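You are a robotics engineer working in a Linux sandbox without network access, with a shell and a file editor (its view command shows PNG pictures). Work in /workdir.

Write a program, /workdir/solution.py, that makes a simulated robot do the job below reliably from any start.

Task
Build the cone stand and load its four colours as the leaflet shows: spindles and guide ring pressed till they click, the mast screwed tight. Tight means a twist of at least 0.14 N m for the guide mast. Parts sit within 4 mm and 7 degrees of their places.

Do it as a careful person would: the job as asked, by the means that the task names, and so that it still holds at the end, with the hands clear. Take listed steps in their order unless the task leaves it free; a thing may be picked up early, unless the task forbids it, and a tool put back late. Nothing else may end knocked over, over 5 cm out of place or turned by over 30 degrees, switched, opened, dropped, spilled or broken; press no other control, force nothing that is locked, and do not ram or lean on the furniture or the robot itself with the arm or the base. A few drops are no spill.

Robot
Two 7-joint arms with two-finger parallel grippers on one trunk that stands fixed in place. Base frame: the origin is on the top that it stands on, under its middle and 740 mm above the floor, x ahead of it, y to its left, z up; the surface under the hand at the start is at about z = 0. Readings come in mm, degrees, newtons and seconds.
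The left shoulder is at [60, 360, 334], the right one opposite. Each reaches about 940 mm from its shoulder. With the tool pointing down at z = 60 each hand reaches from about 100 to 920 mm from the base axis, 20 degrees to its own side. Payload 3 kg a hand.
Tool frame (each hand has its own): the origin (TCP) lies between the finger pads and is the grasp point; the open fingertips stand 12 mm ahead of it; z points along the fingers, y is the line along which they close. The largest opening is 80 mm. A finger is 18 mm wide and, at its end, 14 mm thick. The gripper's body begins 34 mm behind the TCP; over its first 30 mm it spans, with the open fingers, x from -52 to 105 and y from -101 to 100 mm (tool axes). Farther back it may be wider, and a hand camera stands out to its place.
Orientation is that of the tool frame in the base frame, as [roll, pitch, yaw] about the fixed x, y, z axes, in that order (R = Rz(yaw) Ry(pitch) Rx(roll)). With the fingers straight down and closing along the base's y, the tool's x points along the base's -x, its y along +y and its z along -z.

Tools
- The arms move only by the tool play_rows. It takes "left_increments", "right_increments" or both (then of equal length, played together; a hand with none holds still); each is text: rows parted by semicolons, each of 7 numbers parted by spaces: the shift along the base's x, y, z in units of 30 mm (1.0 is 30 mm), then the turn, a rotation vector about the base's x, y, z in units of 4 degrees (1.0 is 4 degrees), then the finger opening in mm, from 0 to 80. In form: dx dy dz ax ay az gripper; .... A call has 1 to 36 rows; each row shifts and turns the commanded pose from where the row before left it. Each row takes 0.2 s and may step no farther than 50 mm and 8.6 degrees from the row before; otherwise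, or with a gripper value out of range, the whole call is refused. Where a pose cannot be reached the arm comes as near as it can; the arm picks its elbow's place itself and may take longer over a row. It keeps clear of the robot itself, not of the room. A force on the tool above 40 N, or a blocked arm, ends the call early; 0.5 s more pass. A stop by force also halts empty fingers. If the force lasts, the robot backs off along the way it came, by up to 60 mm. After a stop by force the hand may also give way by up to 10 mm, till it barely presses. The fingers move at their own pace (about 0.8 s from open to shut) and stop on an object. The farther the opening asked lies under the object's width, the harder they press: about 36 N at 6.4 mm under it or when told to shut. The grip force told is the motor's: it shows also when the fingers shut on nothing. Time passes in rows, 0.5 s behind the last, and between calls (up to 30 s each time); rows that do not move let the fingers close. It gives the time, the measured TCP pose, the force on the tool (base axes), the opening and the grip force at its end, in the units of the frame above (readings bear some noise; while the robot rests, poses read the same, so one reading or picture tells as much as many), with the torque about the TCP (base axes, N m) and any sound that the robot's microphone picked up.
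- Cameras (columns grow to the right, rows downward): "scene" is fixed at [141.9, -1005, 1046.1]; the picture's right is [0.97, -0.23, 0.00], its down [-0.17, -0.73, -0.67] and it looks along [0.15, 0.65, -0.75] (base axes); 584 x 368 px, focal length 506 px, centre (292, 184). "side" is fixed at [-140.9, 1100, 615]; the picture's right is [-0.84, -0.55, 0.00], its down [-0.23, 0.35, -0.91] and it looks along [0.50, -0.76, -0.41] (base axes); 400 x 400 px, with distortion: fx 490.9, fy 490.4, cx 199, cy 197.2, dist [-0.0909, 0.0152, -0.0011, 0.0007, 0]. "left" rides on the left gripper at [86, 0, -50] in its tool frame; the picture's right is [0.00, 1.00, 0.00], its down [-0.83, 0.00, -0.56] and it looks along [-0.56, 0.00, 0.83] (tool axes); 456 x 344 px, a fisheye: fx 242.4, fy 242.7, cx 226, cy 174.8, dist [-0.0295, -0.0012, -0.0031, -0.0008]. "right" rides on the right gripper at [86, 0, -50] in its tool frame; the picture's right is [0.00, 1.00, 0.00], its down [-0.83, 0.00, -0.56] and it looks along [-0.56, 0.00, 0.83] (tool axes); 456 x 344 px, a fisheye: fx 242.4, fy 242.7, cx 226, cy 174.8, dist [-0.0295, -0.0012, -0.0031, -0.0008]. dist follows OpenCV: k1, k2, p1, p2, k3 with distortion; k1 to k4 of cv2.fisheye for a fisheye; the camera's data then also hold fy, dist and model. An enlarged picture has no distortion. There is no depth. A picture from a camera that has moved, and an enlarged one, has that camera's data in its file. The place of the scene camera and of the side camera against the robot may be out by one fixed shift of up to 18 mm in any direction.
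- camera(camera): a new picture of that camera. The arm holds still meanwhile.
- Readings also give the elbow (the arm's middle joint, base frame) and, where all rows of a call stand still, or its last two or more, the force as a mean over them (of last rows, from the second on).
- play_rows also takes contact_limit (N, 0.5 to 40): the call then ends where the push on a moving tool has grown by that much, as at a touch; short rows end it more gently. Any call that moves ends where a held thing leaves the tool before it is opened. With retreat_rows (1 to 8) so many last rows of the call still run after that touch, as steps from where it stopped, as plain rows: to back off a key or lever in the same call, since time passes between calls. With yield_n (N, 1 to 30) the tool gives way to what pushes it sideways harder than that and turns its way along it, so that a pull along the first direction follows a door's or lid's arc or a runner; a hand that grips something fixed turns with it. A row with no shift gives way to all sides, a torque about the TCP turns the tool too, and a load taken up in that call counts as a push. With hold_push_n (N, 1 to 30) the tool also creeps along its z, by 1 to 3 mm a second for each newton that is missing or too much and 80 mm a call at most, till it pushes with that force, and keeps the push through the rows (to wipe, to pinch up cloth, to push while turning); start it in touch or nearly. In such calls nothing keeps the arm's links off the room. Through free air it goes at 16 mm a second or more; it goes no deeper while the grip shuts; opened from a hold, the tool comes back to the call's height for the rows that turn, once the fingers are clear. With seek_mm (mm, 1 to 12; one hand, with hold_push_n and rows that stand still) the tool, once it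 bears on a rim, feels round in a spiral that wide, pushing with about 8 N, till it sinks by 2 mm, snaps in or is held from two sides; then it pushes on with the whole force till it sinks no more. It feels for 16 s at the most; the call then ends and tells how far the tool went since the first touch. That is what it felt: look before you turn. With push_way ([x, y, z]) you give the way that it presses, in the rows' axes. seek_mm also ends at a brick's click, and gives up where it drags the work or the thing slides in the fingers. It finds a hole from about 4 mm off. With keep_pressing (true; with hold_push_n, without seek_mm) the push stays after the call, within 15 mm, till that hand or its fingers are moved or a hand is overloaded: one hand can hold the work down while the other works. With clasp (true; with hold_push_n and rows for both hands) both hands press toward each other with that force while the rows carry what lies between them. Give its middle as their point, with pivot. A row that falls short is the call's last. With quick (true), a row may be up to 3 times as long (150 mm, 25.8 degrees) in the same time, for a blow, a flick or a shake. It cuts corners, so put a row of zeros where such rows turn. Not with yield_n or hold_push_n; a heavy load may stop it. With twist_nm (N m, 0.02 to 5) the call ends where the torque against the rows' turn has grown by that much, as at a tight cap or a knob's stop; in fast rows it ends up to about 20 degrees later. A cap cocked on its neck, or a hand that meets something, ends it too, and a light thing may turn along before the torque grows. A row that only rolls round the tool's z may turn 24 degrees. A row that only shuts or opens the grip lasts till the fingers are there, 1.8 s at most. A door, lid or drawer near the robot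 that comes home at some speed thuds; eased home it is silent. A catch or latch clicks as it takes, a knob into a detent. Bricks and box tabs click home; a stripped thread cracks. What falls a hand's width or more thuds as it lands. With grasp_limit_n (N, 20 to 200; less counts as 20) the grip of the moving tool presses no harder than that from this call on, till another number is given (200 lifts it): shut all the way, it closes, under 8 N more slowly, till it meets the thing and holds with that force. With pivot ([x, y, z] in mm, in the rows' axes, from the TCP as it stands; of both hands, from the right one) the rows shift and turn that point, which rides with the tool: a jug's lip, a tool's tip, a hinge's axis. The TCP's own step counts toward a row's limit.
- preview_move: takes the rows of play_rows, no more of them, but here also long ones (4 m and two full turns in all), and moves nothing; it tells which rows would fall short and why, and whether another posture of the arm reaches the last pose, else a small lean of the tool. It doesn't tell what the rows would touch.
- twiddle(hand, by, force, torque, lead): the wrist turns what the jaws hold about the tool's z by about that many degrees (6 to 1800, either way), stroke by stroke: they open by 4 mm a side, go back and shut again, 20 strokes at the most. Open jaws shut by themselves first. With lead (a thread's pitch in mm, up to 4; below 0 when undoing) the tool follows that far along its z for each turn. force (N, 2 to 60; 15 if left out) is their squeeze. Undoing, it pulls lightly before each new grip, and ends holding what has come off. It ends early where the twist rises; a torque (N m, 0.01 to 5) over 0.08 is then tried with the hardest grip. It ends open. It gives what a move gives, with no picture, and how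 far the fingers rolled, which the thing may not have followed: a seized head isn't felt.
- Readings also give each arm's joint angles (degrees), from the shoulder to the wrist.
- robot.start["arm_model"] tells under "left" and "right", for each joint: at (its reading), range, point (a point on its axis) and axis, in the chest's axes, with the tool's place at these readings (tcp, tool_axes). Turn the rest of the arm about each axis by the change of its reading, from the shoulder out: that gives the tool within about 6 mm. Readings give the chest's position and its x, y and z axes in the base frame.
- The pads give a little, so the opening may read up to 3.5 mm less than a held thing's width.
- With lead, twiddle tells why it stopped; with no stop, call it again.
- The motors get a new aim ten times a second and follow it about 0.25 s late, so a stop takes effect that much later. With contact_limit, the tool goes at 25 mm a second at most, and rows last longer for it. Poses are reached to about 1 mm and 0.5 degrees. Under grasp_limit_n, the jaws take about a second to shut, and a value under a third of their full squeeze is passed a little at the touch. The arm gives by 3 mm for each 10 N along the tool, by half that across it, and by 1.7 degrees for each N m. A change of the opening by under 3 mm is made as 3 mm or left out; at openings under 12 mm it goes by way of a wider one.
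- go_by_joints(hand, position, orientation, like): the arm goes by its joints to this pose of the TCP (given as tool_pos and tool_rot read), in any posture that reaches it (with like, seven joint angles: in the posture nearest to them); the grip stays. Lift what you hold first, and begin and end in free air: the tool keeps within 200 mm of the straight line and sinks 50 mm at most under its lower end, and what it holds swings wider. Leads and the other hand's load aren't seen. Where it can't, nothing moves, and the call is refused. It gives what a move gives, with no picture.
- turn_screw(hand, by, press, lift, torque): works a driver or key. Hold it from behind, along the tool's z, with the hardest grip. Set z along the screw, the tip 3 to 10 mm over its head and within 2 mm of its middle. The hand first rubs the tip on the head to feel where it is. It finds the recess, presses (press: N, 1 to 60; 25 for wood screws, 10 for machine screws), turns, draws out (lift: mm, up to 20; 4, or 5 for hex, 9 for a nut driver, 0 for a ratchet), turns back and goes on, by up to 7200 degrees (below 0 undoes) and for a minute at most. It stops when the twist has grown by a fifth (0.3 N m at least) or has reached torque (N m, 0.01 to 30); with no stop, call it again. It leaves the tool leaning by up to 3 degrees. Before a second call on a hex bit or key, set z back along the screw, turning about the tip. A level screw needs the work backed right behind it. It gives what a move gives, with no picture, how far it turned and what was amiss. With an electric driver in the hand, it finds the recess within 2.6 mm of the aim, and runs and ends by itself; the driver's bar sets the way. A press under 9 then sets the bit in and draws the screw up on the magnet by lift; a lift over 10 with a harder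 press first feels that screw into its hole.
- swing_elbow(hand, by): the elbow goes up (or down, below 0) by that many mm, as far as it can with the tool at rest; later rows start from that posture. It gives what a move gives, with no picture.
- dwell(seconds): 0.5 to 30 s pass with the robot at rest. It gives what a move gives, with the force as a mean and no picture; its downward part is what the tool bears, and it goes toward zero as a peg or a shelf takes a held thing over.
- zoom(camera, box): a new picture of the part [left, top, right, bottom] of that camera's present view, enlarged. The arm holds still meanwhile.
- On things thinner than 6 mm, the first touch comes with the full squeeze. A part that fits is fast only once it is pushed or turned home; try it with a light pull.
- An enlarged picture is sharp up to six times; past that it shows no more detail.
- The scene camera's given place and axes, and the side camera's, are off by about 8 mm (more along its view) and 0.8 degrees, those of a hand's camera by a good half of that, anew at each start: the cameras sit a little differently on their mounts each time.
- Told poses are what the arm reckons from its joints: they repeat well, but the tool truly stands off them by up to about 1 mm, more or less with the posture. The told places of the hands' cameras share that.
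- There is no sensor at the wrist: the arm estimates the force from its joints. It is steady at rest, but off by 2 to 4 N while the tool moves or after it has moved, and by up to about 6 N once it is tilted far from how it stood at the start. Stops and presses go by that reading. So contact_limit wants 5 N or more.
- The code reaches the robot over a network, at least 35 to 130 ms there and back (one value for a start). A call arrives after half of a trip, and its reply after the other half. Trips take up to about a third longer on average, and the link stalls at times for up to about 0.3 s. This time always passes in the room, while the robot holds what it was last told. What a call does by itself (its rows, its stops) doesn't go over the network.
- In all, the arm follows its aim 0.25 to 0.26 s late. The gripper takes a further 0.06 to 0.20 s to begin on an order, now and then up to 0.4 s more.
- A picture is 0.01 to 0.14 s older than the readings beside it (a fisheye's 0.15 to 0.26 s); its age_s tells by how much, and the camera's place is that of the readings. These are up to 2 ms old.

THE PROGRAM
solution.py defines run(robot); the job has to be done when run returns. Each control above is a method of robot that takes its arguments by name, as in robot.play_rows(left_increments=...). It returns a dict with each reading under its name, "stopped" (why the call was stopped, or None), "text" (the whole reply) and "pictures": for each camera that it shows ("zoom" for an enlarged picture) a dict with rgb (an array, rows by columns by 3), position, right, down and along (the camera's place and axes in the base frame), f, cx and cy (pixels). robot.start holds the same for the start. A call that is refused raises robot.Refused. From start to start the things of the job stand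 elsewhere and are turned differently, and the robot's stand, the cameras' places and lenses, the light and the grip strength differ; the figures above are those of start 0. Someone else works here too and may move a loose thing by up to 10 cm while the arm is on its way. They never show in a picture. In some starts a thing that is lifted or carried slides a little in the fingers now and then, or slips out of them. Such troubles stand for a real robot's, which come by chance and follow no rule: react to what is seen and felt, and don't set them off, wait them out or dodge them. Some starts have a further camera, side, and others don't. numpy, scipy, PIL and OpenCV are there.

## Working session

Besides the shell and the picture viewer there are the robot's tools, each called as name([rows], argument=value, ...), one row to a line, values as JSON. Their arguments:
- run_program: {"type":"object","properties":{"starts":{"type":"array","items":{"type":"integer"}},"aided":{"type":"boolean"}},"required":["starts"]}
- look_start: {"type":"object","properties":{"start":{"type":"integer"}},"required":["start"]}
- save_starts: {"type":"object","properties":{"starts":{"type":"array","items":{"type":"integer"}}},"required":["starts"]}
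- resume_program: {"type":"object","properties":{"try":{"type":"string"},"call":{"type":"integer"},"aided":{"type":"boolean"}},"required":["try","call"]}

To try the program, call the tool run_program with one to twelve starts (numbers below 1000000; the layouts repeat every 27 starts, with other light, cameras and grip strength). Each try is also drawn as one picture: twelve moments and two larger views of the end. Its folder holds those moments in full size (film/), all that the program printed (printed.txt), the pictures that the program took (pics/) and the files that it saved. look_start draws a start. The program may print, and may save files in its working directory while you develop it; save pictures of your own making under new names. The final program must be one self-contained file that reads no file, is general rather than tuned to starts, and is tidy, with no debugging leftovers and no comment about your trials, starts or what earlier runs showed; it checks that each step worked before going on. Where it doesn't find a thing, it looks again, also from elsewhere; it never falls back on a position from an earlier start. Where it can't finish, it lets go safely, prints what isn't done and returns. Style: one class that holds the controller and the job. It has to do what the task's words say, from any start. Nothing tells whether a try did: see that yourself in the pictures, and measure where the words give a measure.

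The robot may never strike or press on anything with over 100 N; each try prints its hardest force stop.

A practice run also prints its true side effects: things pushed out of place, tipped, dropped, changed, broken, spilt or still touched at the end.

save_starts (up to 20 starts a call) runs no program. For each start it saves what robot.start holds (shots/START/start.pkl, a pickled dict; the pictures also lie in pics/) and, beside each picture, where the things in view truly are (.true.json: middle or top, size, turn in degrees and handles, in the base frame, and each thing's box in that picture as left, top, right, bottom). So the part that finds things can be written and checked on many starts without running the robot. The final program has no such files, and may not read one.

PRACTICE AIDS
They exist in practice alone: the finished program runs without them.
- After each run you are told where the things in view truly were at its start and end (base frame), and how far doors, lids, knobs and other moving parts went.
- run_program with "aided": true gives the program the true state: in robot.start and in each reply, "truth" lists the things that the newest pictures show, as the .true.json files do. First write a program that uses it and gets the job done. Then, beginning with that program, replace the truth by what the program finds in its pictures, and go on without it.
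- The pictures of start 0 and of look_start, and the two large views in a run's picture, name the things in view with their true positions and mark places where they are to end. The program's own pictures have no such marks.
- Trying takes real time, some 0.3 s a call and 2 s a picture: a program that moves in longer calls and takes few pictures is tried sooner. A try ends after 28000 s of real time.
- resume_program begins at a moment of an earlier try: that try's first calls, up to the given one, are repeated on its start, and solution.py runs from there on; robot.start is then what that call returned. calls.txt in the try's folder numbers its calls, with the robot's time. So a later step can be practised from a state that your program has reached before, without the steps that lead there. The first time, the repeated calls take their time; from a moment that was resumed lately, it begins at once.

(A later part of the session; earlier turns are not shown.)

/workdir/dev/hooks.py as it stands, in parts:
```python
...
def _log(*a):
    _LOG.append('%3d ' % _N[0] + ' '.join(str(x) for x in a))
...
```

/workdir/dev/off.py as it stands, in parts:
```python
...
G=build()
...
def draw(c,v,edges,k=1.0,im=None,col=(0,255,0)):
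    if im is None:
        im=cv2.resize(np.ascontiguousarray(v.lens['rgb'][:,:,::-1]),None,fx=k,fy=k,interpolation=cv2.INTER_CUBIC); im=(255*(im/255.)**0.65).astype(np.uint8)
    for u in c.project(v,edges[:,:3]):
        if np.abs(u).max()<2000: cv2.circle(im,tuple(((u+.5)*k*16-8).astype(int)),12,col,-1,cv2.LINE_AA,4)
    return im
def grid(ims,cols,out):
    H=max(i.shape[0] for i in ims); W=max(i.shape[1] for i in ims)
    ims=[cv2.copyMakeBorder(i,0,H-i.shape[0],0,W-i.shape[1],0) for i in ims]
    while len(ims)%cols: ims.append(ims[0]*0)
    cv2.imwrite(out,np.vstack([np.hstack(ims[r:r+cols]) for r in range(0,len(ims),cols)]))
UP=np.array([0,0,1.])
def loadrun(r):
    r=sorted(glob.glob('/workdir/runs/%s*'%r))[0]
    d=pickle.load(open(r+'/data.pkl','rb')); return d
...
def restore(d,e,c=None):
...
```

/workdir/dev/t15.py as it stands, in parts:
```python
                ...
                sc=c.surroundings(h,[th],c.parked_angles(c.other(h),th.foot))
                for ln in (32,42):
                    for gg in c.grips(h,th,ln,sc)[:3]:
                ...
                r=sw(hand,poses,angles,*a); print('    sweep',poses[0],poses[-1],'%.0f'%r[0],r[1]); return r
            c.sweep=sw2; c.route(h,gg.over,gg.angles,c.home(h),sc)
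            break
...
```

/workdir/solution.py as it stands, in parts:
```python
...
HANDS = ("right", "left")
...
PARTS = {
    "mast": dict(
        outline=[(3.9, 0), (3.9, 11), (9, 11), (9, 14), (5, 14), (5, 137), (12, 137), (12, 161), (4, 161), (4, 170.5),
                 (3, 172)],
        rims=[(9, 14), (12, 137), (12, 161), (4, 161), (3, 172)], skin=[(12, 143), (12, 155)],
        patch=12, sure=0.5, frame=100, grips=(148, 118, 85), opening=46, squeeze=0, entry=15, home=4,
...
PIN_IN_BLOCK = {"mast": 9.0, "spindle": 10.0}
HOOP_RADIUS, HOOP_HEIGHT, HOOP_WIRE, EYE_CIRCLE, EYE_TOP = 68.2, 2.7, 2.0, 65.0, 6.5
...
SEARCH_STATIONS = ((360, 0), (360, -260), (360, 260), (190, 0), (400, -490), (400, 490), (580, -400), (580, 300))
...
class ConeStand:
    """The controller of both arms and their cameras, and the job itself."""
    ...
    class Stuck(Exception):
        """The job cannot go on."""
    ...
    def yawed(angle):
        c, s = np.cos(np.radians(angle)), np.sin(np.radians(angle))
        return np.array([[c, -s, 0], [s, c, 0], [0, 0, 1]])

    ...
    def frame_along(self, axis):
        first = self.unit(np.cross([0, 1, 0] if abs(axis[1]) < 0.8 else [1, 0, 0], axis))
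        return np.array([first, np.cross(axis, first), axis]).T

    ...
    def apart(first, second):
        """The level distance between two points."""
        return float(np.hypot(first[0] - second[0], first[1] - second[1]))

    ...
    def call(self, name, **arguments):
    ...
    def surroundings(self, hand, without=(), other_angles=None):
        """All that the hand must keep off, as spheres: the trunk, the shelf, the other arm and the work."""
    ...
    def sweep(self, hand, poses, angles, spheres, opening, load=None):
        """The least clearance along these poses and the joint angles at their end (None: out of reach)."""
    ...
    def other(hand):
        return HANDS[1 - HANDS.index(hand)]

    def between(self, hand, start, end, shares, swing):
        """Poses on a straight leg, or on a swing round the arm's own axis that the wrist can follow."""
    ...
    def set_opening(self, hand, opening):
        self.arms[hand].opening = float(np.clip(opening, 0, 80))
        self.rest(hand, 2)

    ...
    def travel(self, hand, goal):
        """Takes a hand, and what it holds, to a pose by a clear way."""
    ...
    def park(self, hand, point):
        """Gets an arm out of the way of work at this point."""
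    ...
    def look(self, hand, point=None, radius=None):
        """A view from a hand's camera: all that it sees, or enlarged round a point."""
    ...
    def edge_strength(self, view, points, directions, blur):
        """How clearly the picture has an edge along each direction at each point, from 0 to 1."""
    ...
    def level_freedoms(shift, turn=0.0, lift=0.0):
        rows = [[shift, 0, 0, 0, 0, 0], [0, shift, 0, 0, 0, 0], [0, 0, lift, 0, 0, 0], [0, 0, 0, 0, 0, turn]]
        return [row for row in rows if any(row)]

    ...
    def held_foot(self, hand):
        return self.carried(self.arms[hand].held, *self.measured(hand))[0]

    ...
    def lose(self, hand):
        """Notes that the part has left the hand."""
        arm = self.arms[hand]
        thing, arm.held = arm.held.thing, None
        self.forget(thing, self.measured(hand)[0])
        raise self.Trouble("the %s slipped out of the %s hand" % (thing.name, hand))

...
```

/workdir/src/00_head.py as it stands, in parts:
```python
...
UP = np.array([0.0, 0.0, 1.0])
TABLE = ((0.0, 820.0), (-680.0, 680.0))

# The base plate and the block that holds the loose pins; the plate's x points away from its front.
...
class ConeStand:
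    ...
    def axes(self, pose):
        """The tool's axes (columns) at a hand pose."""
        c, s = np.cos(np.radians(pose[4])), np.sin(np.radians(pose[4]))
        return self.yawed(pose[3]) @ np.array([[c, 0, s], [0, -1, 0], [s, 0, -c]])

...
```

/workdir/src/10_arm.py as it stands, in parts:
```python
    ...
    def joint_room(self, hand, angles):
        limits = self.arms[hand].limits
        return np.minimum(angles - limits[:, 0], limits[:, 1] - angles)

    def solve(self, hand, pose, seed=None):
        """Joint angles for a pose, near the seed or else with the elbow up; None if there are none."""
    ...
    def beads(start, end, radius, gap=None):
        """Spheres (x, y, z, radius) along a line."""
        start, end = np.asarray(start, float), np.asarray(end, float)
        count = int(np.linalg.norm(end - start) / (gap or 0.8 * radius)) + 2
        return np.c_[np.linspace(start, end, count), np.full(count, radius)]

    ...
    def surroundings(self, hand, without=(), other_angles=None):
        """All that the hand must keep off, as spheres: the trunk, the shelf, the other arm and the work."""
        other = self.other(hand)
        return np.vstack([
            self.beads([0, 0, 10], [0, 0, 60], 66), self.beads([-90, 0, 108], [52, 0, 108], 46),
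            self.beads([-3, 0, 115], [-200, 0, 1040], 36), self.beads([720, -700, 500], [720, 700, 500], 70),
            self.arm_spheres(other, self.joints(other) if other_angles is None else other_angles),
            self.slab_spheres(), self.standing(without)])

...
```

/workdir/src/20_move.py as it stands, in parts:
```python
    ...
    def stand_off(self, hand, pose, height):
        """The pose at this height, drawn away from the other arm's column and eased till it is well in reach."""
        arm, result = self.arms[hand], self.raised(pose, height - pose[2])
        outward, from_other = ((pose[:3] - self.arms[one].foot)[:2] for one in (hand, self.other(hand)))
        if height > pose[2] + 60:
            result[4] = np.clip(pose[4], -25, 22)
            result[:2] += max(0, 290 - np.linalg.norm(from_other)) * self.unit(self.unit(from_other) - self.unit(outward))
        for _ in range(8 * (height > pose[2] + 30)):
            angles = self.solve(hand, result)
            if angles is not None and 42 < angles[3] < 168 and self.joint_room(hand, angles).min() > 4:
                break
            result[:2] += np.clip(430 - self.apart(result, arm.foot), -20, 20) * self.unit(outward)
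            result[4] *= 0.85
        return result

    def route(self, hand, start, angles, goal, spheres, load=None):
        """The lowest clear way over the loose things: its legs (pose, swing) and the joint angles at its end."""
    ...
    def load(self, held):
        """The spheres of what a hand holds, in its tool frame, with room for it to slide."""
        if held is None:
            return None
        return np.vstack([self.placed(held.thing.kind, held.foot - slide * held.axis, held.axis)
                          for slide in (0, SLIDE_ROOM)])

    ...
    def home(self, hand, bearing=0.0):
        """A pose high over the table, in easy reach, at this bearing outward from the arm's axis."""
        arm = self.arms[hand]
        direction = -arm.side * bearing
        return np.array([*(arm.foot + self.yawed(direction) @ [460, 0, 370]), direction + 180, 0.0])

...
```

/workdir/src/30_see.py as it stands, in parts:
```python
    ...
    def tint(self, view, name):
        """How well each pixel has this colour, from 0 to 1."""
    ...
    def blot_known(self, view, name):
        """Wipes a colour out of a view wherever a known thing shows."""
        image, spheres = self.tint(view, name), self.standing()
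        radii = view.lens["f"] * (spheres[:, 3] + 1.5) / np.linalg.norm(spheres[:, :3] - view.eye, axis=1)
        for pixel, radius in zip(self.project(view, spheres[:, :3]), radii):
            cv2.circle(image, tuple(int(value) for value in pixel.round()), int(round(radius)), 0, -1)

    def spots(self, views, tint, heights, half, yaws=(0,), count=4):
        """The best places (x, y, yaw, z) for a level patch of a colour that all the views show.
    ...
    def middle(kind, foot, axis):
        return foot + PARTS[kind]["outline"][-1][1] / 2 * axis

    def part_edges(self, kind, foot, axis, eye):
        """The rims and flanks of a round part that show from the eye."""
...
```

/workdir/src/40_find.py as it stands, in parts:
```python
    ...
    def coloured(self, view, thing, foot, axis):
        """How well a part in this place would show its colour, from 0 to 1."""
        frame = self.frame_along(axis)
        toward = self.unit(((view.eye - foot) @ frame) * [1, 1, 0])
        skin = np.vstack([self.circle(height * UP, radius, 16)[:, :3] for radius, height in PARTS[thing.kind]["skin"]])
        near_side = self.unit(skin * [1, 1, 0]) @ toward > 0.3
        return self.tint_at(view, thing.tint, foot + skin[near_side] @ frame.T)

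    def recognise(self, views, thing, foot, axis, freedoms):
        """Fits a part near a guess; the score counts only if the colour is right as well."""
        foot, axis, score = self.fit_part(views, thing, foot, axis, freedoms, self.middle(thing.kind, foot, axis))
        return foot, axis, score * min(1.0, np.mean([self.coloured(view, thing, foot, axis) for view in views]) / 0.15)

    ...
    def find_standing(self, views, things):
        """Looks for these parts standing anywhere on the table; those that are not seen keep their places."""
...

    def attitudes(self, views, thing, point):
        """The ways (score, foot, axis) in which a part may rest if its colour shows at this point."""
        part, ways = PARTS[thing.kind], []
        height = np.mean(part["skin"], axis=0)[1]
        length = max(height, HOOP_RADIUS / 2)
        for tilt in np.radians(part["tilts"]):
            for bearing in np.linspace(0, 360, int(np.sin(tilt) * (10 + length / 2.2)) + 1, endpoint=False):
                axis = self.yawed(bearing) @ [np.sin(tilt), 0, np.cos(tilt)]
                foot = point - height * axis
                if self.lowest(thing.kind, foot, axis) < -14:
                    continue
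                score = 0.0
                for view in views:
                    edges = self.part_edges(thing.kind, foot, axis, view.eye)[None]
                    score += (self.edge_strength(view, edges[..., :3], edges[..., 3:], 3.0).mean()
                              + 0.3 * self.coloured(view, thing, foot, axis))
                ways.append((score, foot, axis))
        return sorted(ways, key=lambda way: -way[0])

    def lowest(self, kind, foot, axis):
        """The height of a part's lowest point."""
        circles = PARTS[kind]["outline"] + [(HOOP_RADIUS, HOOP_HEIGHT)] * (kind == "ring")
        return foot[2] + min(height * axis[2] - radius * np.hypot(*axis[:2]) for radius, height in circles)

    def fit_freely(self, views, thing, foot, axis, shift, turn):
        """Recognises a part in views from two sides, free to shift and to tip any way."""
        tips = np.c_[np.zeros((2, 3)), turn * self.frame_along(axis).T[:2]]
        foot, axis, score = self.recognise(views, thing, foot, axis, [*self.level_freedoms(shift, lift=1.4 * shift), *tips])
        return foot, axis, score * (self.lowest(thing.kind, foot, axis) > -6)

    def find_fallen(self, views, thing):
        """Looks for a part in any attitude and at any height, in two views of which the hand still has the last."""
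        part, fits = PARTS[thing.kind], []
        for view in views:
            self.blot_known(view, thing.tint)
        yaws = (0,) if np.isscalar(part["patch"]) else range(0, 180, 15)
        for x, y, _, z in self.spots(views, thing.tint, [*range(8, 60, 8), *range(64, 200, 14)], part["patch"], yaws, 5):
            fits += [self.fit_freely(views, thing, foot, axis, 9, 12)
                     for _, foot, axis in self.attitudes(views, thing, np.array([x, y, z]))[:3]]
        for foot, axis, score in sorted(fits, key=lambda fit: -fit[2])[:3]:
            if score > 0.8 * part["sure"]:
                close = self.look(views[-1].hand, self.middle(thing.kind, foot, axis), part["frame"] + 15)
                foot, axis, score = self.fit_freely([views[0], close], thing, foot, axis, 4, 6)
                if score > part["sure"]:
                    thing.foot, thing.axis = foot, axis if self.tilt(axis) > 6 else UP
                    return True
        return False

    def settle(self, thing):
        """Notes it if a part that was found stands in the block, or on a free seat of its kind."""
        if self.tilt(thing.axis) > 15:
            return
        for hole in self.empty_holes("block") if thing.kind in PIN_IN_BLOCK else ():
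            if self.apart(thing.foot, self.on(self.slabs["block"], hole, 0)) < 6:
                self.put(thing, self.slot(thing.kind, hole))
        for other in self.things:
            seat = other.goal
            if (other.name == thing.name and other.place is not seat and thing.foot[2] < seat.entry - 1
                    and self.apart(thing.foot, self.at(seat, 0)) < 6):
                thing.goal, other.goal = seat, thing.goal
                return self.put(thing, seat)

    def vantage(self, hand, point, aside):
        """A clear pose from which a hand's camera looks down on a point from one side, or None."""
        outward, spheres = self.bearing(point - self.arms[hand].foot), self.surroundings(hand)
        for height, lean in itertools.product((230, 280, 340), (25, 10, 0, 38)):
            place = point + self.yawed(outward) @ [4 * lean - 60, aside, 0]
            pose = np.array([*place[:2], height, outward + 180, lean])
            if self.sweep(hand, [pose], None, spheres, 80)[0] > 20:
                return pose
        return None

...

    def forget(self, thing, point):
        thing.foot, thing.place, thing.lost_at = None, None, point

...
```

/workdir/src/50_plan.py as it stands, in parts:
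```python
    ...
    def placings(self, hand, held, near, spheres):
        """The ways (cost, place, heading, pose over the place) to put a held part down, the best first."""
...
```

```bash
cd /workdir; python - <<'E'
s=open('dev/t15.py').read()
s=s.replace("c.sweep=sw2; c.route(h,gg.over,gg.angles,c.home(h),sc)","p=next(c.placings(h,gg.held,th.foot,sc)); print(p); c.sweep=sw2; c.route(h,gg.over,gg.angles,p[3],sc,c.load(gg.held))")
s=s.replace("for ln in (32,42):","for ln in (42,):")
open('dev/t15.py','w').write(s)
E
cd dev; (python t15.py cone 1 14 8 x 2>&1 | cut -c1-170 | head -16 > /tmp/o1 ) &  timeout 500 python t15.py spindle 0 16 5 x | cut -c1-170 | head -18; wait; cat /tmp/o1
```

```text
at [ 498. -375.    9.] -7.016709298534876e-15 free [(-50.0, 0.0), (0.0, 0.0), (50.0, 0.0), (100.0, 0.0)] [337. 195.  11.]
   right 42 180 56 3 (161, 'block', 0.0, array([441., 207., 110., 311., -49.])) [False, False]
   right 42 180 66 13 (157, 'block', 0.0, array([442., 206., 120., 311., -49.])) [False, False]
   right 42 180 56 18 (161, 'block', 0.0, array([441., 207., 110., 311., -49.])) [False, False]
[ 556. -375.  120.  180.   42.] [ -1.  34.   0. 102.  -1.  86.  -1.] [ 556. -375.  300.  180.   22.] [ -2.   6.  -0. 113.  -1.  83.  -1.]
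(np.float64(160.65006399698365), namespace(slab='block', point=(100.0, 0.0), entry=20.0, home=10.0, tilt=0.0), np.float64(311.0), array([441., 207., 110., 311., -49.]))
    sweep [ 556. -375.  135.  180.   42.] [ 556. -375.  150.  180.   42.] 39 [ -1.  31.   0. 102.  -1.  89.  -1.]
    sweep [ 556. -375.  166.  180.   35.] [ 556. -375.  198.  180.   22.] 15 [ -2.  13.   0. 119.  -1.  69.  -1.]
    sweep [ 562. -359.  198.  184.   21.] [441. 207. 198. 311. -25.] -11 [ 15.  38.  42. 100.   1.  46. -81.]
    sweep [441. 207. 178. 311. -33.] [441. 207. 140. 311. -49.] 43 [   3.   55.   53.  101.   13.   40. -101.]
    sweep [441. 207. 125. 311. -49.] [441. 207. 110. 311. -49.] 13 [   4.   58.   51.  100.   13.   39. -102.]
    sweep [ 556. -375.  135.  180.   42.] [ 556. -375.  150.  180.   42.] 39 [ -1.  31.   0. 102.  -1.  89.  -1.]
    sweep [ 556. -375.  169.  180.   37.] [ 556. -375.  228.  180.   22.] -6 [ -2.  11.   0. 118.  -1.  73.  -1.]
    sweep [ 562. -359.  228.  184.   21.] [441. 207. 228. 311. -25.] -9 [ 17.  34.  40.  99.   4.  49. -83.]
    sweep [441. 207. 206. 311. -31.] [441. 207. 140. 311. -49.] 43 [   5.   53.   50.  101.   18.   41. -104.]
    sweep [441. 207. 125. 311. -49.] [441. 207. 110. 311. -49.] 13 [   6.   56.   49.  100.   17.   39. -105.]
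    sweep [ 556. -375.  135.  180.   42.] [ 556. -375.  150.  180.   42.] 39 [ -1.  31.   0. 102.  -1.  89.  -1.]
    sweep [ 556. -375.  172.  180.   38.] [ 556. -375.  258.  180.   22.] -23 [ -2.   9.   0. 116.  -1.  77.  -1.]
at [ 490. -525.   28.] -7.016709298534876e-15 free [(-100.0, 0.0), (-50.0, 0.0), (0.0, 0.0), (50.0, 0.0), (100.0, 0.0)] [363. 198.   5.]
   right 42 180 76 0 (162, 'table', 0.0, array([ 539., -577.,  155.,  240.,  -54.])) [False, False]
   right 42 180 55 10 (300, 'table', 95.9, array([ 547., -475.,  117.,  180.,   42.])) [False, True]
   right 42 165 76 15 (163, 'table', 0.0, array([ 539., -577.,  155.,  240.,  -54.])) [False, False]
[ 568. -525.  120.  180.   42.] [-14.  39.  -0.  94. -10.  89. -11.] [ 568. -525.  300.  180.   22.] [-16.  12.  -0. 105.  -6.  84. -14.]
(np.float64(162.44491146127945), namespace(slab='table', point=(np.float64(540.0), np.float64(-575.0)), entry=45, home=0, tilt=0.0), np.int64(240), array([ 539., -577.,  
    sweep [ 568. -525.  135.  180.   42.] [ 568. -525.  150.  180.   42.] 34 [-14.  36.  -0.  94.  -9.  92. -11.]
    sweep [ 568. -525.  168.  180.   37.] [ 568. -525.  223.  180.   22.] -11 [-17.  17.   1. 110.  -6.  74. -13.]
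    sweep [ 565. -532.  223.  188.   16.] [ 539. -577.  223.  240.  -25.] 3 [ -32.    6.    1.  130.   33.   50. -113.]
    sweep [ 539. -577.  210.  240.  -35.] [ 539. -577.  185.  240.  -54.] 118 [ -40.   17.    1.  125.   59.   67. -139.]
    sweep [ 539. -577.  170.  240.  -54.] [ 539. -577.  155.  240.  -54.] 92 [ -40.   20.    1.  125.   61.   65. -142.]
    sweep [ 568. -525.  135.  180.   42.] [ 568. -525.  150.  180.   42.] 34 [-14.  36.  -0.  94.  -9.  92. -11.]
    sweep [ 568. -525.  171.  180.   38.] [ 568. -525.  253.  180.   22.] -30 [-17.  15.   1. 109.  -6.  78. -13.]
    sweep [ 565. -532.  253.  188.   16.] [ 539. -577.  253.  240.  -25.] -12 [ -28.    3.   -3.  128.   32.   54. -111.]
    sweep [ 539. -577.  236.  240.  -32.] [ 539. -577.  185.  240.  -54.] 109 [ -36.   17.   -4.  125.   60.   68. -139.]
    sweep [ 539. -577.  170.  240.  -54.] [ 539. -577.  155.  240.  -54.] 92 [ -36.   21.   -4.  125.   62.   67. -142.]
```

```bash
cd /workdir; python - <<'E'
def sub(f,a,b):
    s=open(f).read(); assert s.count(a)==1,(f,a,s.count(a)); open(f,'w').write(s.replace(a,b))
f='src/20_move.py'
sub(f,'''            angles = self.solve(hand, result)
            if angles is not None and 42 < angles[3] < 168 and self.joint_room(hand, angles).min() > 4:
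''','''            angles, wrist = self.solve(hand, result), result[:3] - 215 * self.axes(result)[:, 2]
            if (angles is not None and 42 < angles[3] < 168 and self.joint_room(hand, angles).min() > 4
                    and wrist[0] < SHELF[0] - 160):
''')
sub(f,'eased till it is well in reach."""','eased till it is well in reach."""')
sub('src/10_arm.py','self.beads([720, -700, 500], [720, 700, 500], 70)','self.beads(SHELF - [0, 700, 0], SHELF + [0, 700, 0], 70)')
sub('src/00_head.py','TABLE = ((0.0, 820.0), (-680.0, 680.0))\n','TABLE, SHELF = ((0.0, 820.0), (-680.0, 680.0)), np.array([720.0, 0.0, 500.0])\n')
E
cd dev; (python t15.py cone 1 14 8 2>&1 > /tmp/o1; python t15.py cone 2 8 >> /tmp/o1 2>&1 ) &  timeout 500 python t15.py spindle 0 16 5; timeout 400 python t15.py spindle 3 14; wait; cat /tmp/o1; sh mk.sh
```

```text
7 [299. 126.   8.] b334 R32/42>table~(32) R42/56>block(-49) R12/56>plate(12) 13s
21 [430. 133.   8.] b156 R12/56>table~(12) R42/56>block(-49) R12/56>plate(12) 40s
16 [364.  85.  23.] b238 R32/24>table~(33) R42/66>block(-49) R-12/56>plate(-12) 12s
14 [137. 164.   8.] b295 L42/56>block(-49) R-12/56>plate(-12) 9s
24 [315.  46.  23.] b314 FAIL 0s
4 [380. -41.  23.] b74 R22/56>table~(22) R42/56>block(-49) R-12/56>plate(-12) 13s
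6 [294.  60.  23.] b284 L42/56>block(-50) R-12/56>plate(-12) 4s
26 [458. 112.   8.] b19 R42/56>block(-49) R12/56>plate(12) 10s
7 [377. 116.   8.] b114 R32/66>block(-59) R12/56>plate(12) 10s
14 [208.  96.   8.] b337 R22/56>table~(22) R42/56>block(-49) R12/56>plate(12) 17s
25 [401. 168.   8.] b193 FAIL 0s
2 [220. 137.   8.] b338 R32/66>block(-59) R-12/56>plate(-12) 7s
8 [308. 118.   8.] b42 L32/56>table~(32) L42/56>block(-49) R12/56>plate(12) 16s
1 [248. -30.  23.] b292 L42/56>block(-49) R-12/56>plate(-12) 9s
9 [356.  37.  23.] b156 R42/56>block(-49) R-12/56>plate(-12) 7s
21 [ 407. -165.   23.] b103 R12/76>table~(12) R42/76>table(-54) R0/76>plate(0) 11s
22 [ 264. -316.   23.] b262 L12/76>table~(12) L42/76>table(-54) L0/76>plate(0) 29s
26 [ 389. -170.   23.] b54 R12/76>table~(12) R42/76>table(-54) R0/76>plate(0) 10s
20 [ 160. -212.   23.] b245 R32/32>table~(32) R42/76>table(-54) R0/76>plate(0) 7s
13 [ 259. -177.   23.] b301 L42/76>table(-54) L0/76>plate(0) 9s
11 [487. -39.  23.] b71 R42/76>table(-54) R0/76>plate(0) 5s
26 [465. -89.  23.] b107 R12/76>table~(12) R42/76>table(-54) R0/76>plate(0) 10s
13 [ 216. -147.   23.] b2 R42/76>table(-54) R-12/76>plate(-12) 8s
23 [ 360. -141.   23.] b103 R12/32>table~(12) R42/76>table(-54) R0/76>plate(0) 7s
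built
```

```bash
cd /workdir/dev; cat > t16.py <<'E'
from off import *
d=loadrun('021_start9')
E=[e for e in d['views'] if e['tag']=='search']
for e in E[:5]: print(e['n'],e['tool'][0],[ (t['name'],t['centre'],t['tilt'],t['yaw']) for t in (e['truth'] or []) if 'spindle' in t['name'] and t['tilt']>5])
c,v1=restore(d,E[0]); _,v2=restore(d,E[1],c)
th=[t for t in c.things if t.foot is None][0]
t0=time.time()
views=[v1,v2]
for v in views: c.blot_known(v,th.tint)
P=G['PARTS'][th.kind]
sp=c.spots(views,th.tint,[*range(8,60,8),*range(64,200,14)],P['patch'],range(0,180,15),5); print(sp,time.time()-t0)
ims=[None,None]
for x,y,_,z in sp:
    A=c.attitudes(views,th,np.array([x,y,z]))
    for s,f,a in A[:3]:
        r=c.fit_freely(views,th,f,a,9,12); print('%.2f'%s,a,'->',c.middle(th.kind,r[0],r[1]),r[1],'%.2f'%r[2],'%.1f'%(time.time()-t0))
        if r[2]>0.4:
            for i,v in enumerate(views): ims[i]=draw(c,v,c.part_edges(th.kind,r[0],r[1],v.eye)[::2],1.6,ims[i])
grid([i for i in ims if i is not None],2,'/tmp/a.png')
E
python t16.py
```

```text
140 [405.1 -72.8 260.5] [('cone spindle', [317.0, -137.0, 16.0], 105, 157.0)]
143 [379.9  -0.6 259.8] [('cone spindle', [317.0, -137.0, 16.0], 105, 157.0)]
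146 [359.8 259.5 260.1] [('cone spindle', [317.0, -137.0, 16.0], 105, 157.0)]
149 [ 360.4 -260.3  259.5] [('cone spindle', [317.0, -137.0, 16.0], 105, 157.0)]
153 [ 360.7 -260.1  260. ] [('cone spindle', [317.0, -137.0, 16.0], 105, 157.0)]
[array([ 316., -140.,  105.,    8.]), array([ 320., -120.,  105.,   56.]), array([ 0.,  2., 90., 32.]), array([  0., -30.,   0.,  78.]), array([20.,  0., 90., 48.])] 3.8018808364868164
1.96 [ 0.25 -0.89  0.37] -> [ 314.46 -138.97    5.31] [ 0.27 -0.89  0.36] 0.00 4.6
1.95 [-0.1   0.98  0.17] -> [ 315.97 -146.81    7.29] [-0.22  0.89  0.4 ] 0.00 5.1
1.95 [-0.15  0.91  0.37] -> [ 316.31 -146.36    9.71] [-0.22  0.88  0.42] 0.00 5.4
1.87 [0.   0.64 0.77] -> [ 325.79 -132.89   63.07] [0.01 0.76 0.65] 0.65 6.3
1.84 [ 0.2  -0.61  0.77] -> [ 317.06 -126.8    38.15] [ 0.27 -0.69  0.67] 0.62 6.8
1.82 [ 0.14 -0.31  0.94] -> [ 316.48 -129.01   37.43] [ 0.26 -0.53  0.81] 0.65 7.4
1.67 [ 0.44 -0.69  0.57] -> [ 8.08  0.82 25.8 ] [ 0.47 -0.7   0.54] 0.77 8.9
1.67 [ 0.6  -0.71  0.37] -> [ 3.74  9.84 19.96] [ 0.6  -0.57  0.56] 0.00 9.4
1.67 [0.52 0.38 0.77] -> [-1.24  8.39 15.89] [0.69 0.25 0.68] 0.00 9.8
1.62 [0.64 0.   0.77] -> [-11.56 -30.97  68.18] [ 0.67 -0.03  0.74] 0.59 11.3
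1.38 [-0.89  0.3  -0.34] -> [ 13.92 -42.04  63.28] [-0.91  0.05 -0.42] 0.59 11.7
1.35 [0.34 0.   0.94] -> [ -8.32 -31.99  75.13] [ 0.52 -0.03  0.85] 0.60 12.0
1.73 [0.79 0.2  0.57] -> [15.69  2.86 31.53] [0.7  0.24 0.68] 0.78 12.8
1.70 [0.61 0.2  0.77] -> [15.99  5.08 30.93] [0.68 0.22 0.7 ] 0.78 13.2
1.68 [0.72 0.39 0.57] -> [16.17  1.2  32.46] [0.69 0.26 0.67] 0.78 13.6
```

```bash
cd /workdir/dev; cat > t17.py <<'E'
from off import *
d=loadrun('021_start9')
E=[e for e in d['views'] if e['tag']=='search']
c,v1=restore(d,E[0]); _,v2=restore(d,E[1],c)
ims=[]
for v in (v1,v2):
    c.blot_known(v,'black')
    ims.append(draw(c,v,np.zeros((0,6)),1.4)); ims.append(cv2.resize(cv2.cvtColor((c.tint(v,'black')*255).astype(np.uint8),cv2.COLOR_GRAY2BGR),None,fx=1.4,fy=1.4))
grid(ims,2,'/tmp/a.png')
E
python t17.py
```

```text
(no output)
```

View /tmp/a.png

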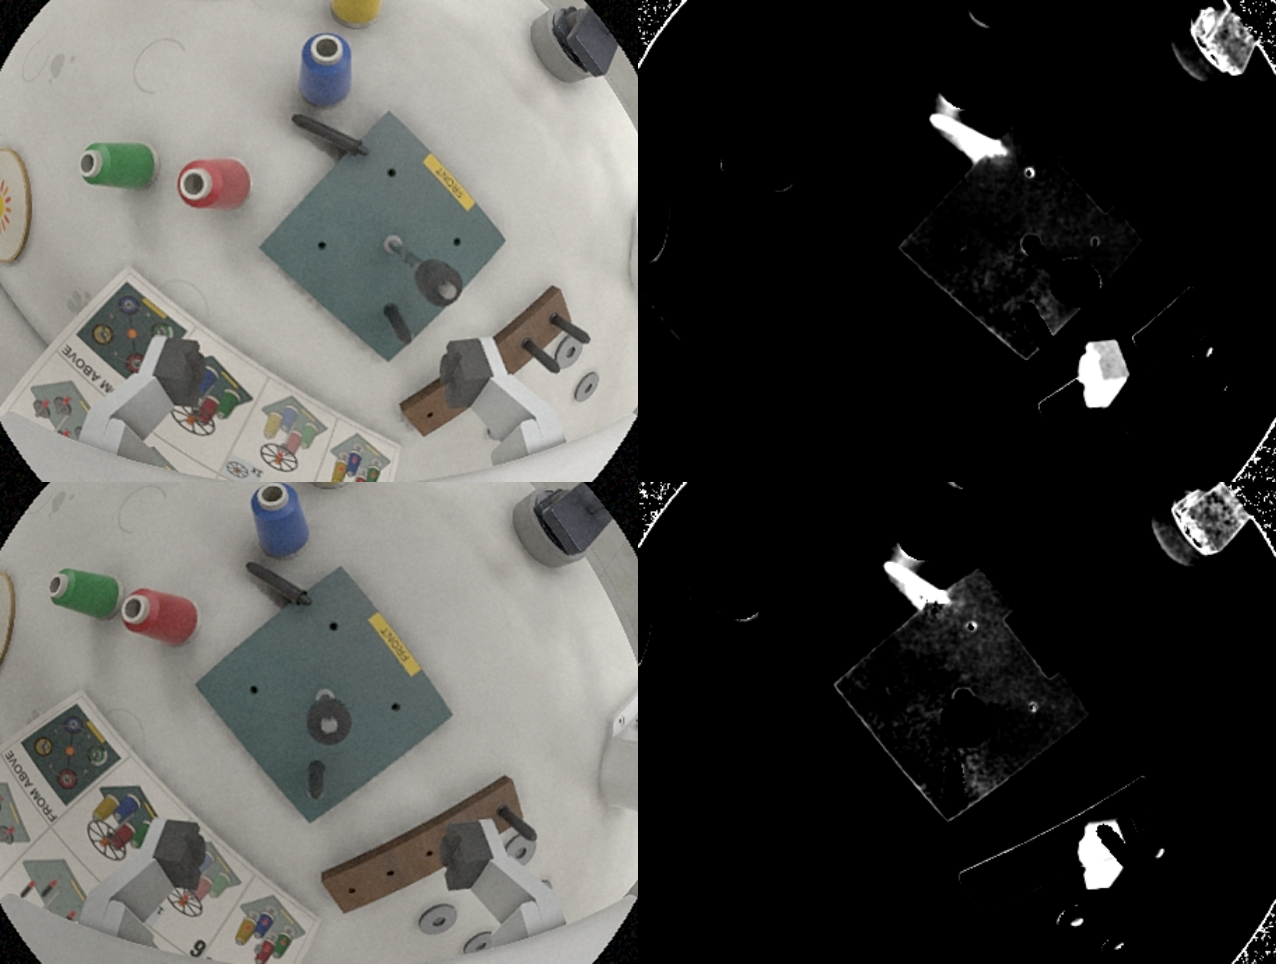

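```bash
cd /workdir; python - <<'E'
f='src/40_find.py'
s=open(f).read()
a=s.index('    def attitudes('); b=s.index('    def settle(')
s=s[:a]+'''    def lowest(self, kind, foot, axis):
        """The height of a part's lowest point."""
        circles = PARTS[kind]["outline"] + [(HOOP_RADIUS, HOOP_HEIGHT)] * (kind == "ring")
        return foot[2] + min(height * axis[2] - radius * np.hypot(*axis[:2]) for radius, height in circles)

    def attitudes(self, views, thing, point):
        """The ways (score, foot, axis) in which a part may rest if its colour shows near this point, the best first."""
        part, ways = PARTS[thing.kind], []
        height = np.mean(part["skin"], axis=0)[1]
        shifts = np.array(list(itertools.product((-10, -5, 0, 5, 10), (-10, -5, 0, 5, 10), (-14, -7, 0, 7, 14))), float)
        for tilt in np.radians(part["tilts"]):
            for bearing in np.linspace(0, 360, int(np.sin(tilt) * (14 + height / 2.2)) + 1, endpoint=False):
                axis = self.yawed(bearing) @ [np.sin(tilt), 0, np.cos(tilt)]
                feet = point - height * axis + shifts
                feet = feet[feet[:, 2] + self.lowest(thing.kind, np.zeros(3), axis) > -5]
                scores = np.zeros(len(feet))
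                for view in views if len(feet) else ():
                    edges = self.part_edges(thing.kind, np.zeros(3), axis, view.eye - feet.mean(0))[::2]
                    blur = 1.5 * view.lens["f"] / np.linalg.norm(point - view.eye)
                    scores += self.edge_strength(view, feet[:, None] + edges[:, :3], edges[:, 3:], blur).mean(1)
                    scores += 0.2 * self.coloured(view, thing, feet[scores.argmax()], axis)
                ways += [(scores.max(), feet[scores.argmax()], axis)] if len(feet) else []
        return sorted(ways, key=lambda way: -way[0])

    def fit_freely(self, views, thing, foot, axis):
        """Recognises a part in views from two sides, free to shift and to tip any way."""
        for shift, turn in ((5, 10), (2, 4)):
            tips = np.c_[np.zeros((2, 3)), turn * self.frame_along(axis).T[:2]]
            foot, axis, score = self.recognise(views, thing, foot, axis, [*self.level_freedoms(shift, lift=shift), *tips])
        return foot, axis, score * (self.lowest(thing.kind, foot, axis) > -4)

    def colour_spots(self, views, thing):
        """The points, clear of the robot, where all the views show a part's colour and no known thing."""
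        patch = PARTS[thing.kind]["patch"]
        for view in views:
            self.blot_known(view, thing.tint)
        spots = self.spots(views, thing.tint, [*range(8, 60, 8), *range(64, 200, 14)], patch,
                           (0,) if np.isscalar(patch) else range(0, 180, 15), 8)
        bases = [np.zeros(3)] + [arm.foot for arm in self.arms.values()]
        return [spot[[0, 1, 3]] for spot in spots if min(self.apart(spot, base) for base in bases) > 100]

    def find_fallen(self, hand, thing, point):
        """Looks closely, from two sides, for a part that lies in any attitude near a point."""
        part = PARTS[thing.kind]
        views = self.look_round(hand, point, max(part["frame"], np.mean(part["skin"], axis=0)[1]) + 28)
        fits = [self.fit_freely(views, thing, foot, axis)
                for _, foot, axis in (self.attitudes(views, thing, point)[:6] if len(views) == 2 else ())]
        foot, axis, score = max(fits, key=lambda fit: fit[2], default=(None, UP, 0))
        if score > part["sure"] + 0.05:
            thing.foot, thing.axis = foot, axis if self.tilt(axis) > 6 else UP
            self.settle(thing)
        return thing.foot is not None

'''+s[b:]
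a=s.index('    def vantage('); b=s.index('    def forget(')
s=s[:a]+'''    def look_round(self, hand, point, radius=None):
        """Views down on a point from two sides, as far as the hand can get there; with a radius, enlarged."""
        arm, views = self.arms[hand], []
        outward, spheres = self.bearing(point - arm.foot), self.surroundings(hand)
        arm.opening = 80.0
        for aside in (-75, 75):
            for height, lean in itertools.product((200, 250, 300, 350), (25, 10, 0, 38)):
                place = point + self.yawed(outward) @ [4 * lean - 60, aside, 0]
                pose = np.array([*place[:2], height + 30 * (radius is None), outward + 180, lean])
                if self.sweep(hand, [pose], None, spheres, arm.opening)[0] > 20:
                    with contextlib.suppress(self.Trouble):
                        self.travel(hand, pose)
                        views.append(self.look(hand, None if radius is None else point, radius))
                    break
        return views

    def search(self, thing):
        """Looks for a part whose place is not known: first round where it was lost, then over the whole table."""
        first = [] if thing.lost_at is None else [thing.lost_at[:2]] * 2
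        stations = sorted(SEARCH_STATIONS, key=lambda station: self.apart(station, (first or SEARCH_STATIONS)[0]))
        inspected = []
        for number, station in enumerate(first + stations):
            point = np.array([*station, 0.0])
            hand = min(HANDS, key=lambda hand: abs(self.apart(point, self.arms[hand].foot) - 430)
                       + (self.arms[hand].facing is not None) * (-120 if number == 1 else 120))
            self.park(self.other(hand), point)
            views = self.look_round(hand, point)
            if thing.kind not in PIN_IN_BLOCK and self.find_standing(views, [thing]):
                return
            for spot in self.colour_spots(views, thing)[:3] if len(views) == 2 else ():
                if not any(used == hand and np.linalg.norm(spot - old) < 15 for used, old in inspected):
                    inspected.append((hand, spot))
                    if self.find_fallen(hand, thing, spot):
                        return
        raise self.Stuck("the %s was not found" % thing.name)

'''+s[b:]
open(f,'w').write(s)
E
cat > dev/t16.py <<'E'
from off import *
d=loadrun('021_start9')
E=[e for e in d['views'] if e['tag']=='search']
c,v1=restore(d,E[0]); _,v2=restore(d,E[3],c)
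th=[t for t in c.things if t.foot is None][0]
t0=time.time()
views=[v1,v2]
sp=c.colour_spots(views,th); print(sp,time.time()-t0)
for p in sp[:2]:
    A=c.attitudes(views,th,p)
    for s,f,a in A[:6]:
        r=c.fit_freely(views,th,f,a); print('%.2f'%s,a,'->',c.middle(th.kind,r[0],r[1]),r[1],'%.2f'%r[2],'%.1f'%(time.time()-t0))
E
cd dev; python t16.py
cat > drop.py <<'E'


# ---- dev only: lets go of things on purpose in mid-carry, to practise the recovery
_rng = np.random.default_rng(int(_time.time() * 1000) % 100000)
_DROP = {}
_leg = ConeStand.leg
def _leg2(self, hand, goal, swing=False, speed=40.0):
    arm = self.arms[hand]
    if swing and arm.held is not None and _DROP.get(id(arm.held.thing), 0) < _PLAN.get(arm.held.thing.kind, 0) and _rng.random() < _CHANCE[arm.held.thing.kind]:
        _DROP[id(arm.held.thing)] = _DROP.get(id(arm.held.thing), 0) + 1
        mid = self.between(hand, self.pose(hand), goal, [_rng.uniform(0.05, 1)], True)[0]
        _leg(self, hand, mid, True, speed)
        _log('DROP', arm.held.thing.name, self.held_foot(hand))
        self.set_opening(hand, 80); self.call('dwell', seconds=1.0)
        self.lose(hand)
    return _leg(self, hand, goal, swing, speed)
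ConeStand.leg = _leg2
_PLAN = dict(mast=1, spindle=1, pad=1, cone=1, ring=1); _CHANCE = dict(mast=0.6, spindle=0.5, pad=0.3, cone=0.4, ring=0.6)
_persist = ConeStand.persist
def _persist2(self, step, *a, **k):
    try:
        return _persist(self, step, *a, **k)
    except ConeStand.Stuck as e:
        if step.__name__ == 'g' and a and hasattr(a[0], 'kind'):
            _log('GAVE UP', a[0].name, e); raise
        raise
ConeStand.persist = _persist2
E
cd ..; cat src/*.py dev/hooks.py dev/drop.py > solution.py; python -m py_compile solution.py
```

```text
[array([ 316., -136.,   16.]), array([ 320., -156.,    8.]), array([ 312., -116.,   16.])] 3.8725333213806152
1.63 [ 0.27 -0.95  0.17] -> [ 315.64 -139.02   10.01] [ 0.24 -0.96  0.14] 0.70 5.8
1.62 [ 0.22 -0.91 -0.34] -> [ 316.39 -138.74   15.42] [ 0.17 -0.95 -0.28] 0.72 6.4
1.60 [-0.22  0.97  0.  ] -> [ 315.79 -137.8    17.61] [-0.19  0.97  0.15] 0.62 7.0
1.60 [-0.18  0.91  0.37] -> [ 315.96 -137.3    12.67] [-0.19  0.98  0.11] 0.63 7.6
1.59 [-0.22  0.97 -0.14] -> [ 315.75 -137.96   18.09] [-0.19  0.97  0.13] 0.62 8.2
1.56 [ 0.13 -0.98 -0.14] -> [ 316.48 -138.74   15.43] [ 0.18 -0.95 -0.27] 0.73 9.0
1.47 [ 0.09 -0.98  0.17] -> [ 315.53 -138.65    9.67] [ 0.24 -0.96  0.12] 0.70 10.2
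1.44 [ 0.31 -0.95  0.  ] -> [ 315.84 -138.21   13.99] [ 0.18 -0.96 -0.21] 0.72 10.8
1.44 [ 0.13 -0.99  0.  ] -> [ 316.16 -139.28   15.04] [ 0.18 -0.95 -0.27] 0.71 11.4
1.43 [ 0.18 -0.91  0.37] -> [ 318.75 -146.54   13.39] [ 0.12 -0.88  0.46] 0.00 12.0
1.43 [ 0.22 -0.91 -0.34] -> [ 316.39 -138.76   15.37] [ 0.17 -0.95 -0.28] 0.72 12.7
1.41 [ 0.27 -0.95  0.17] -> [ 315.65 -139.07   10.11] [ 0.24 -0.96  0.13] 0.70 13.3
```

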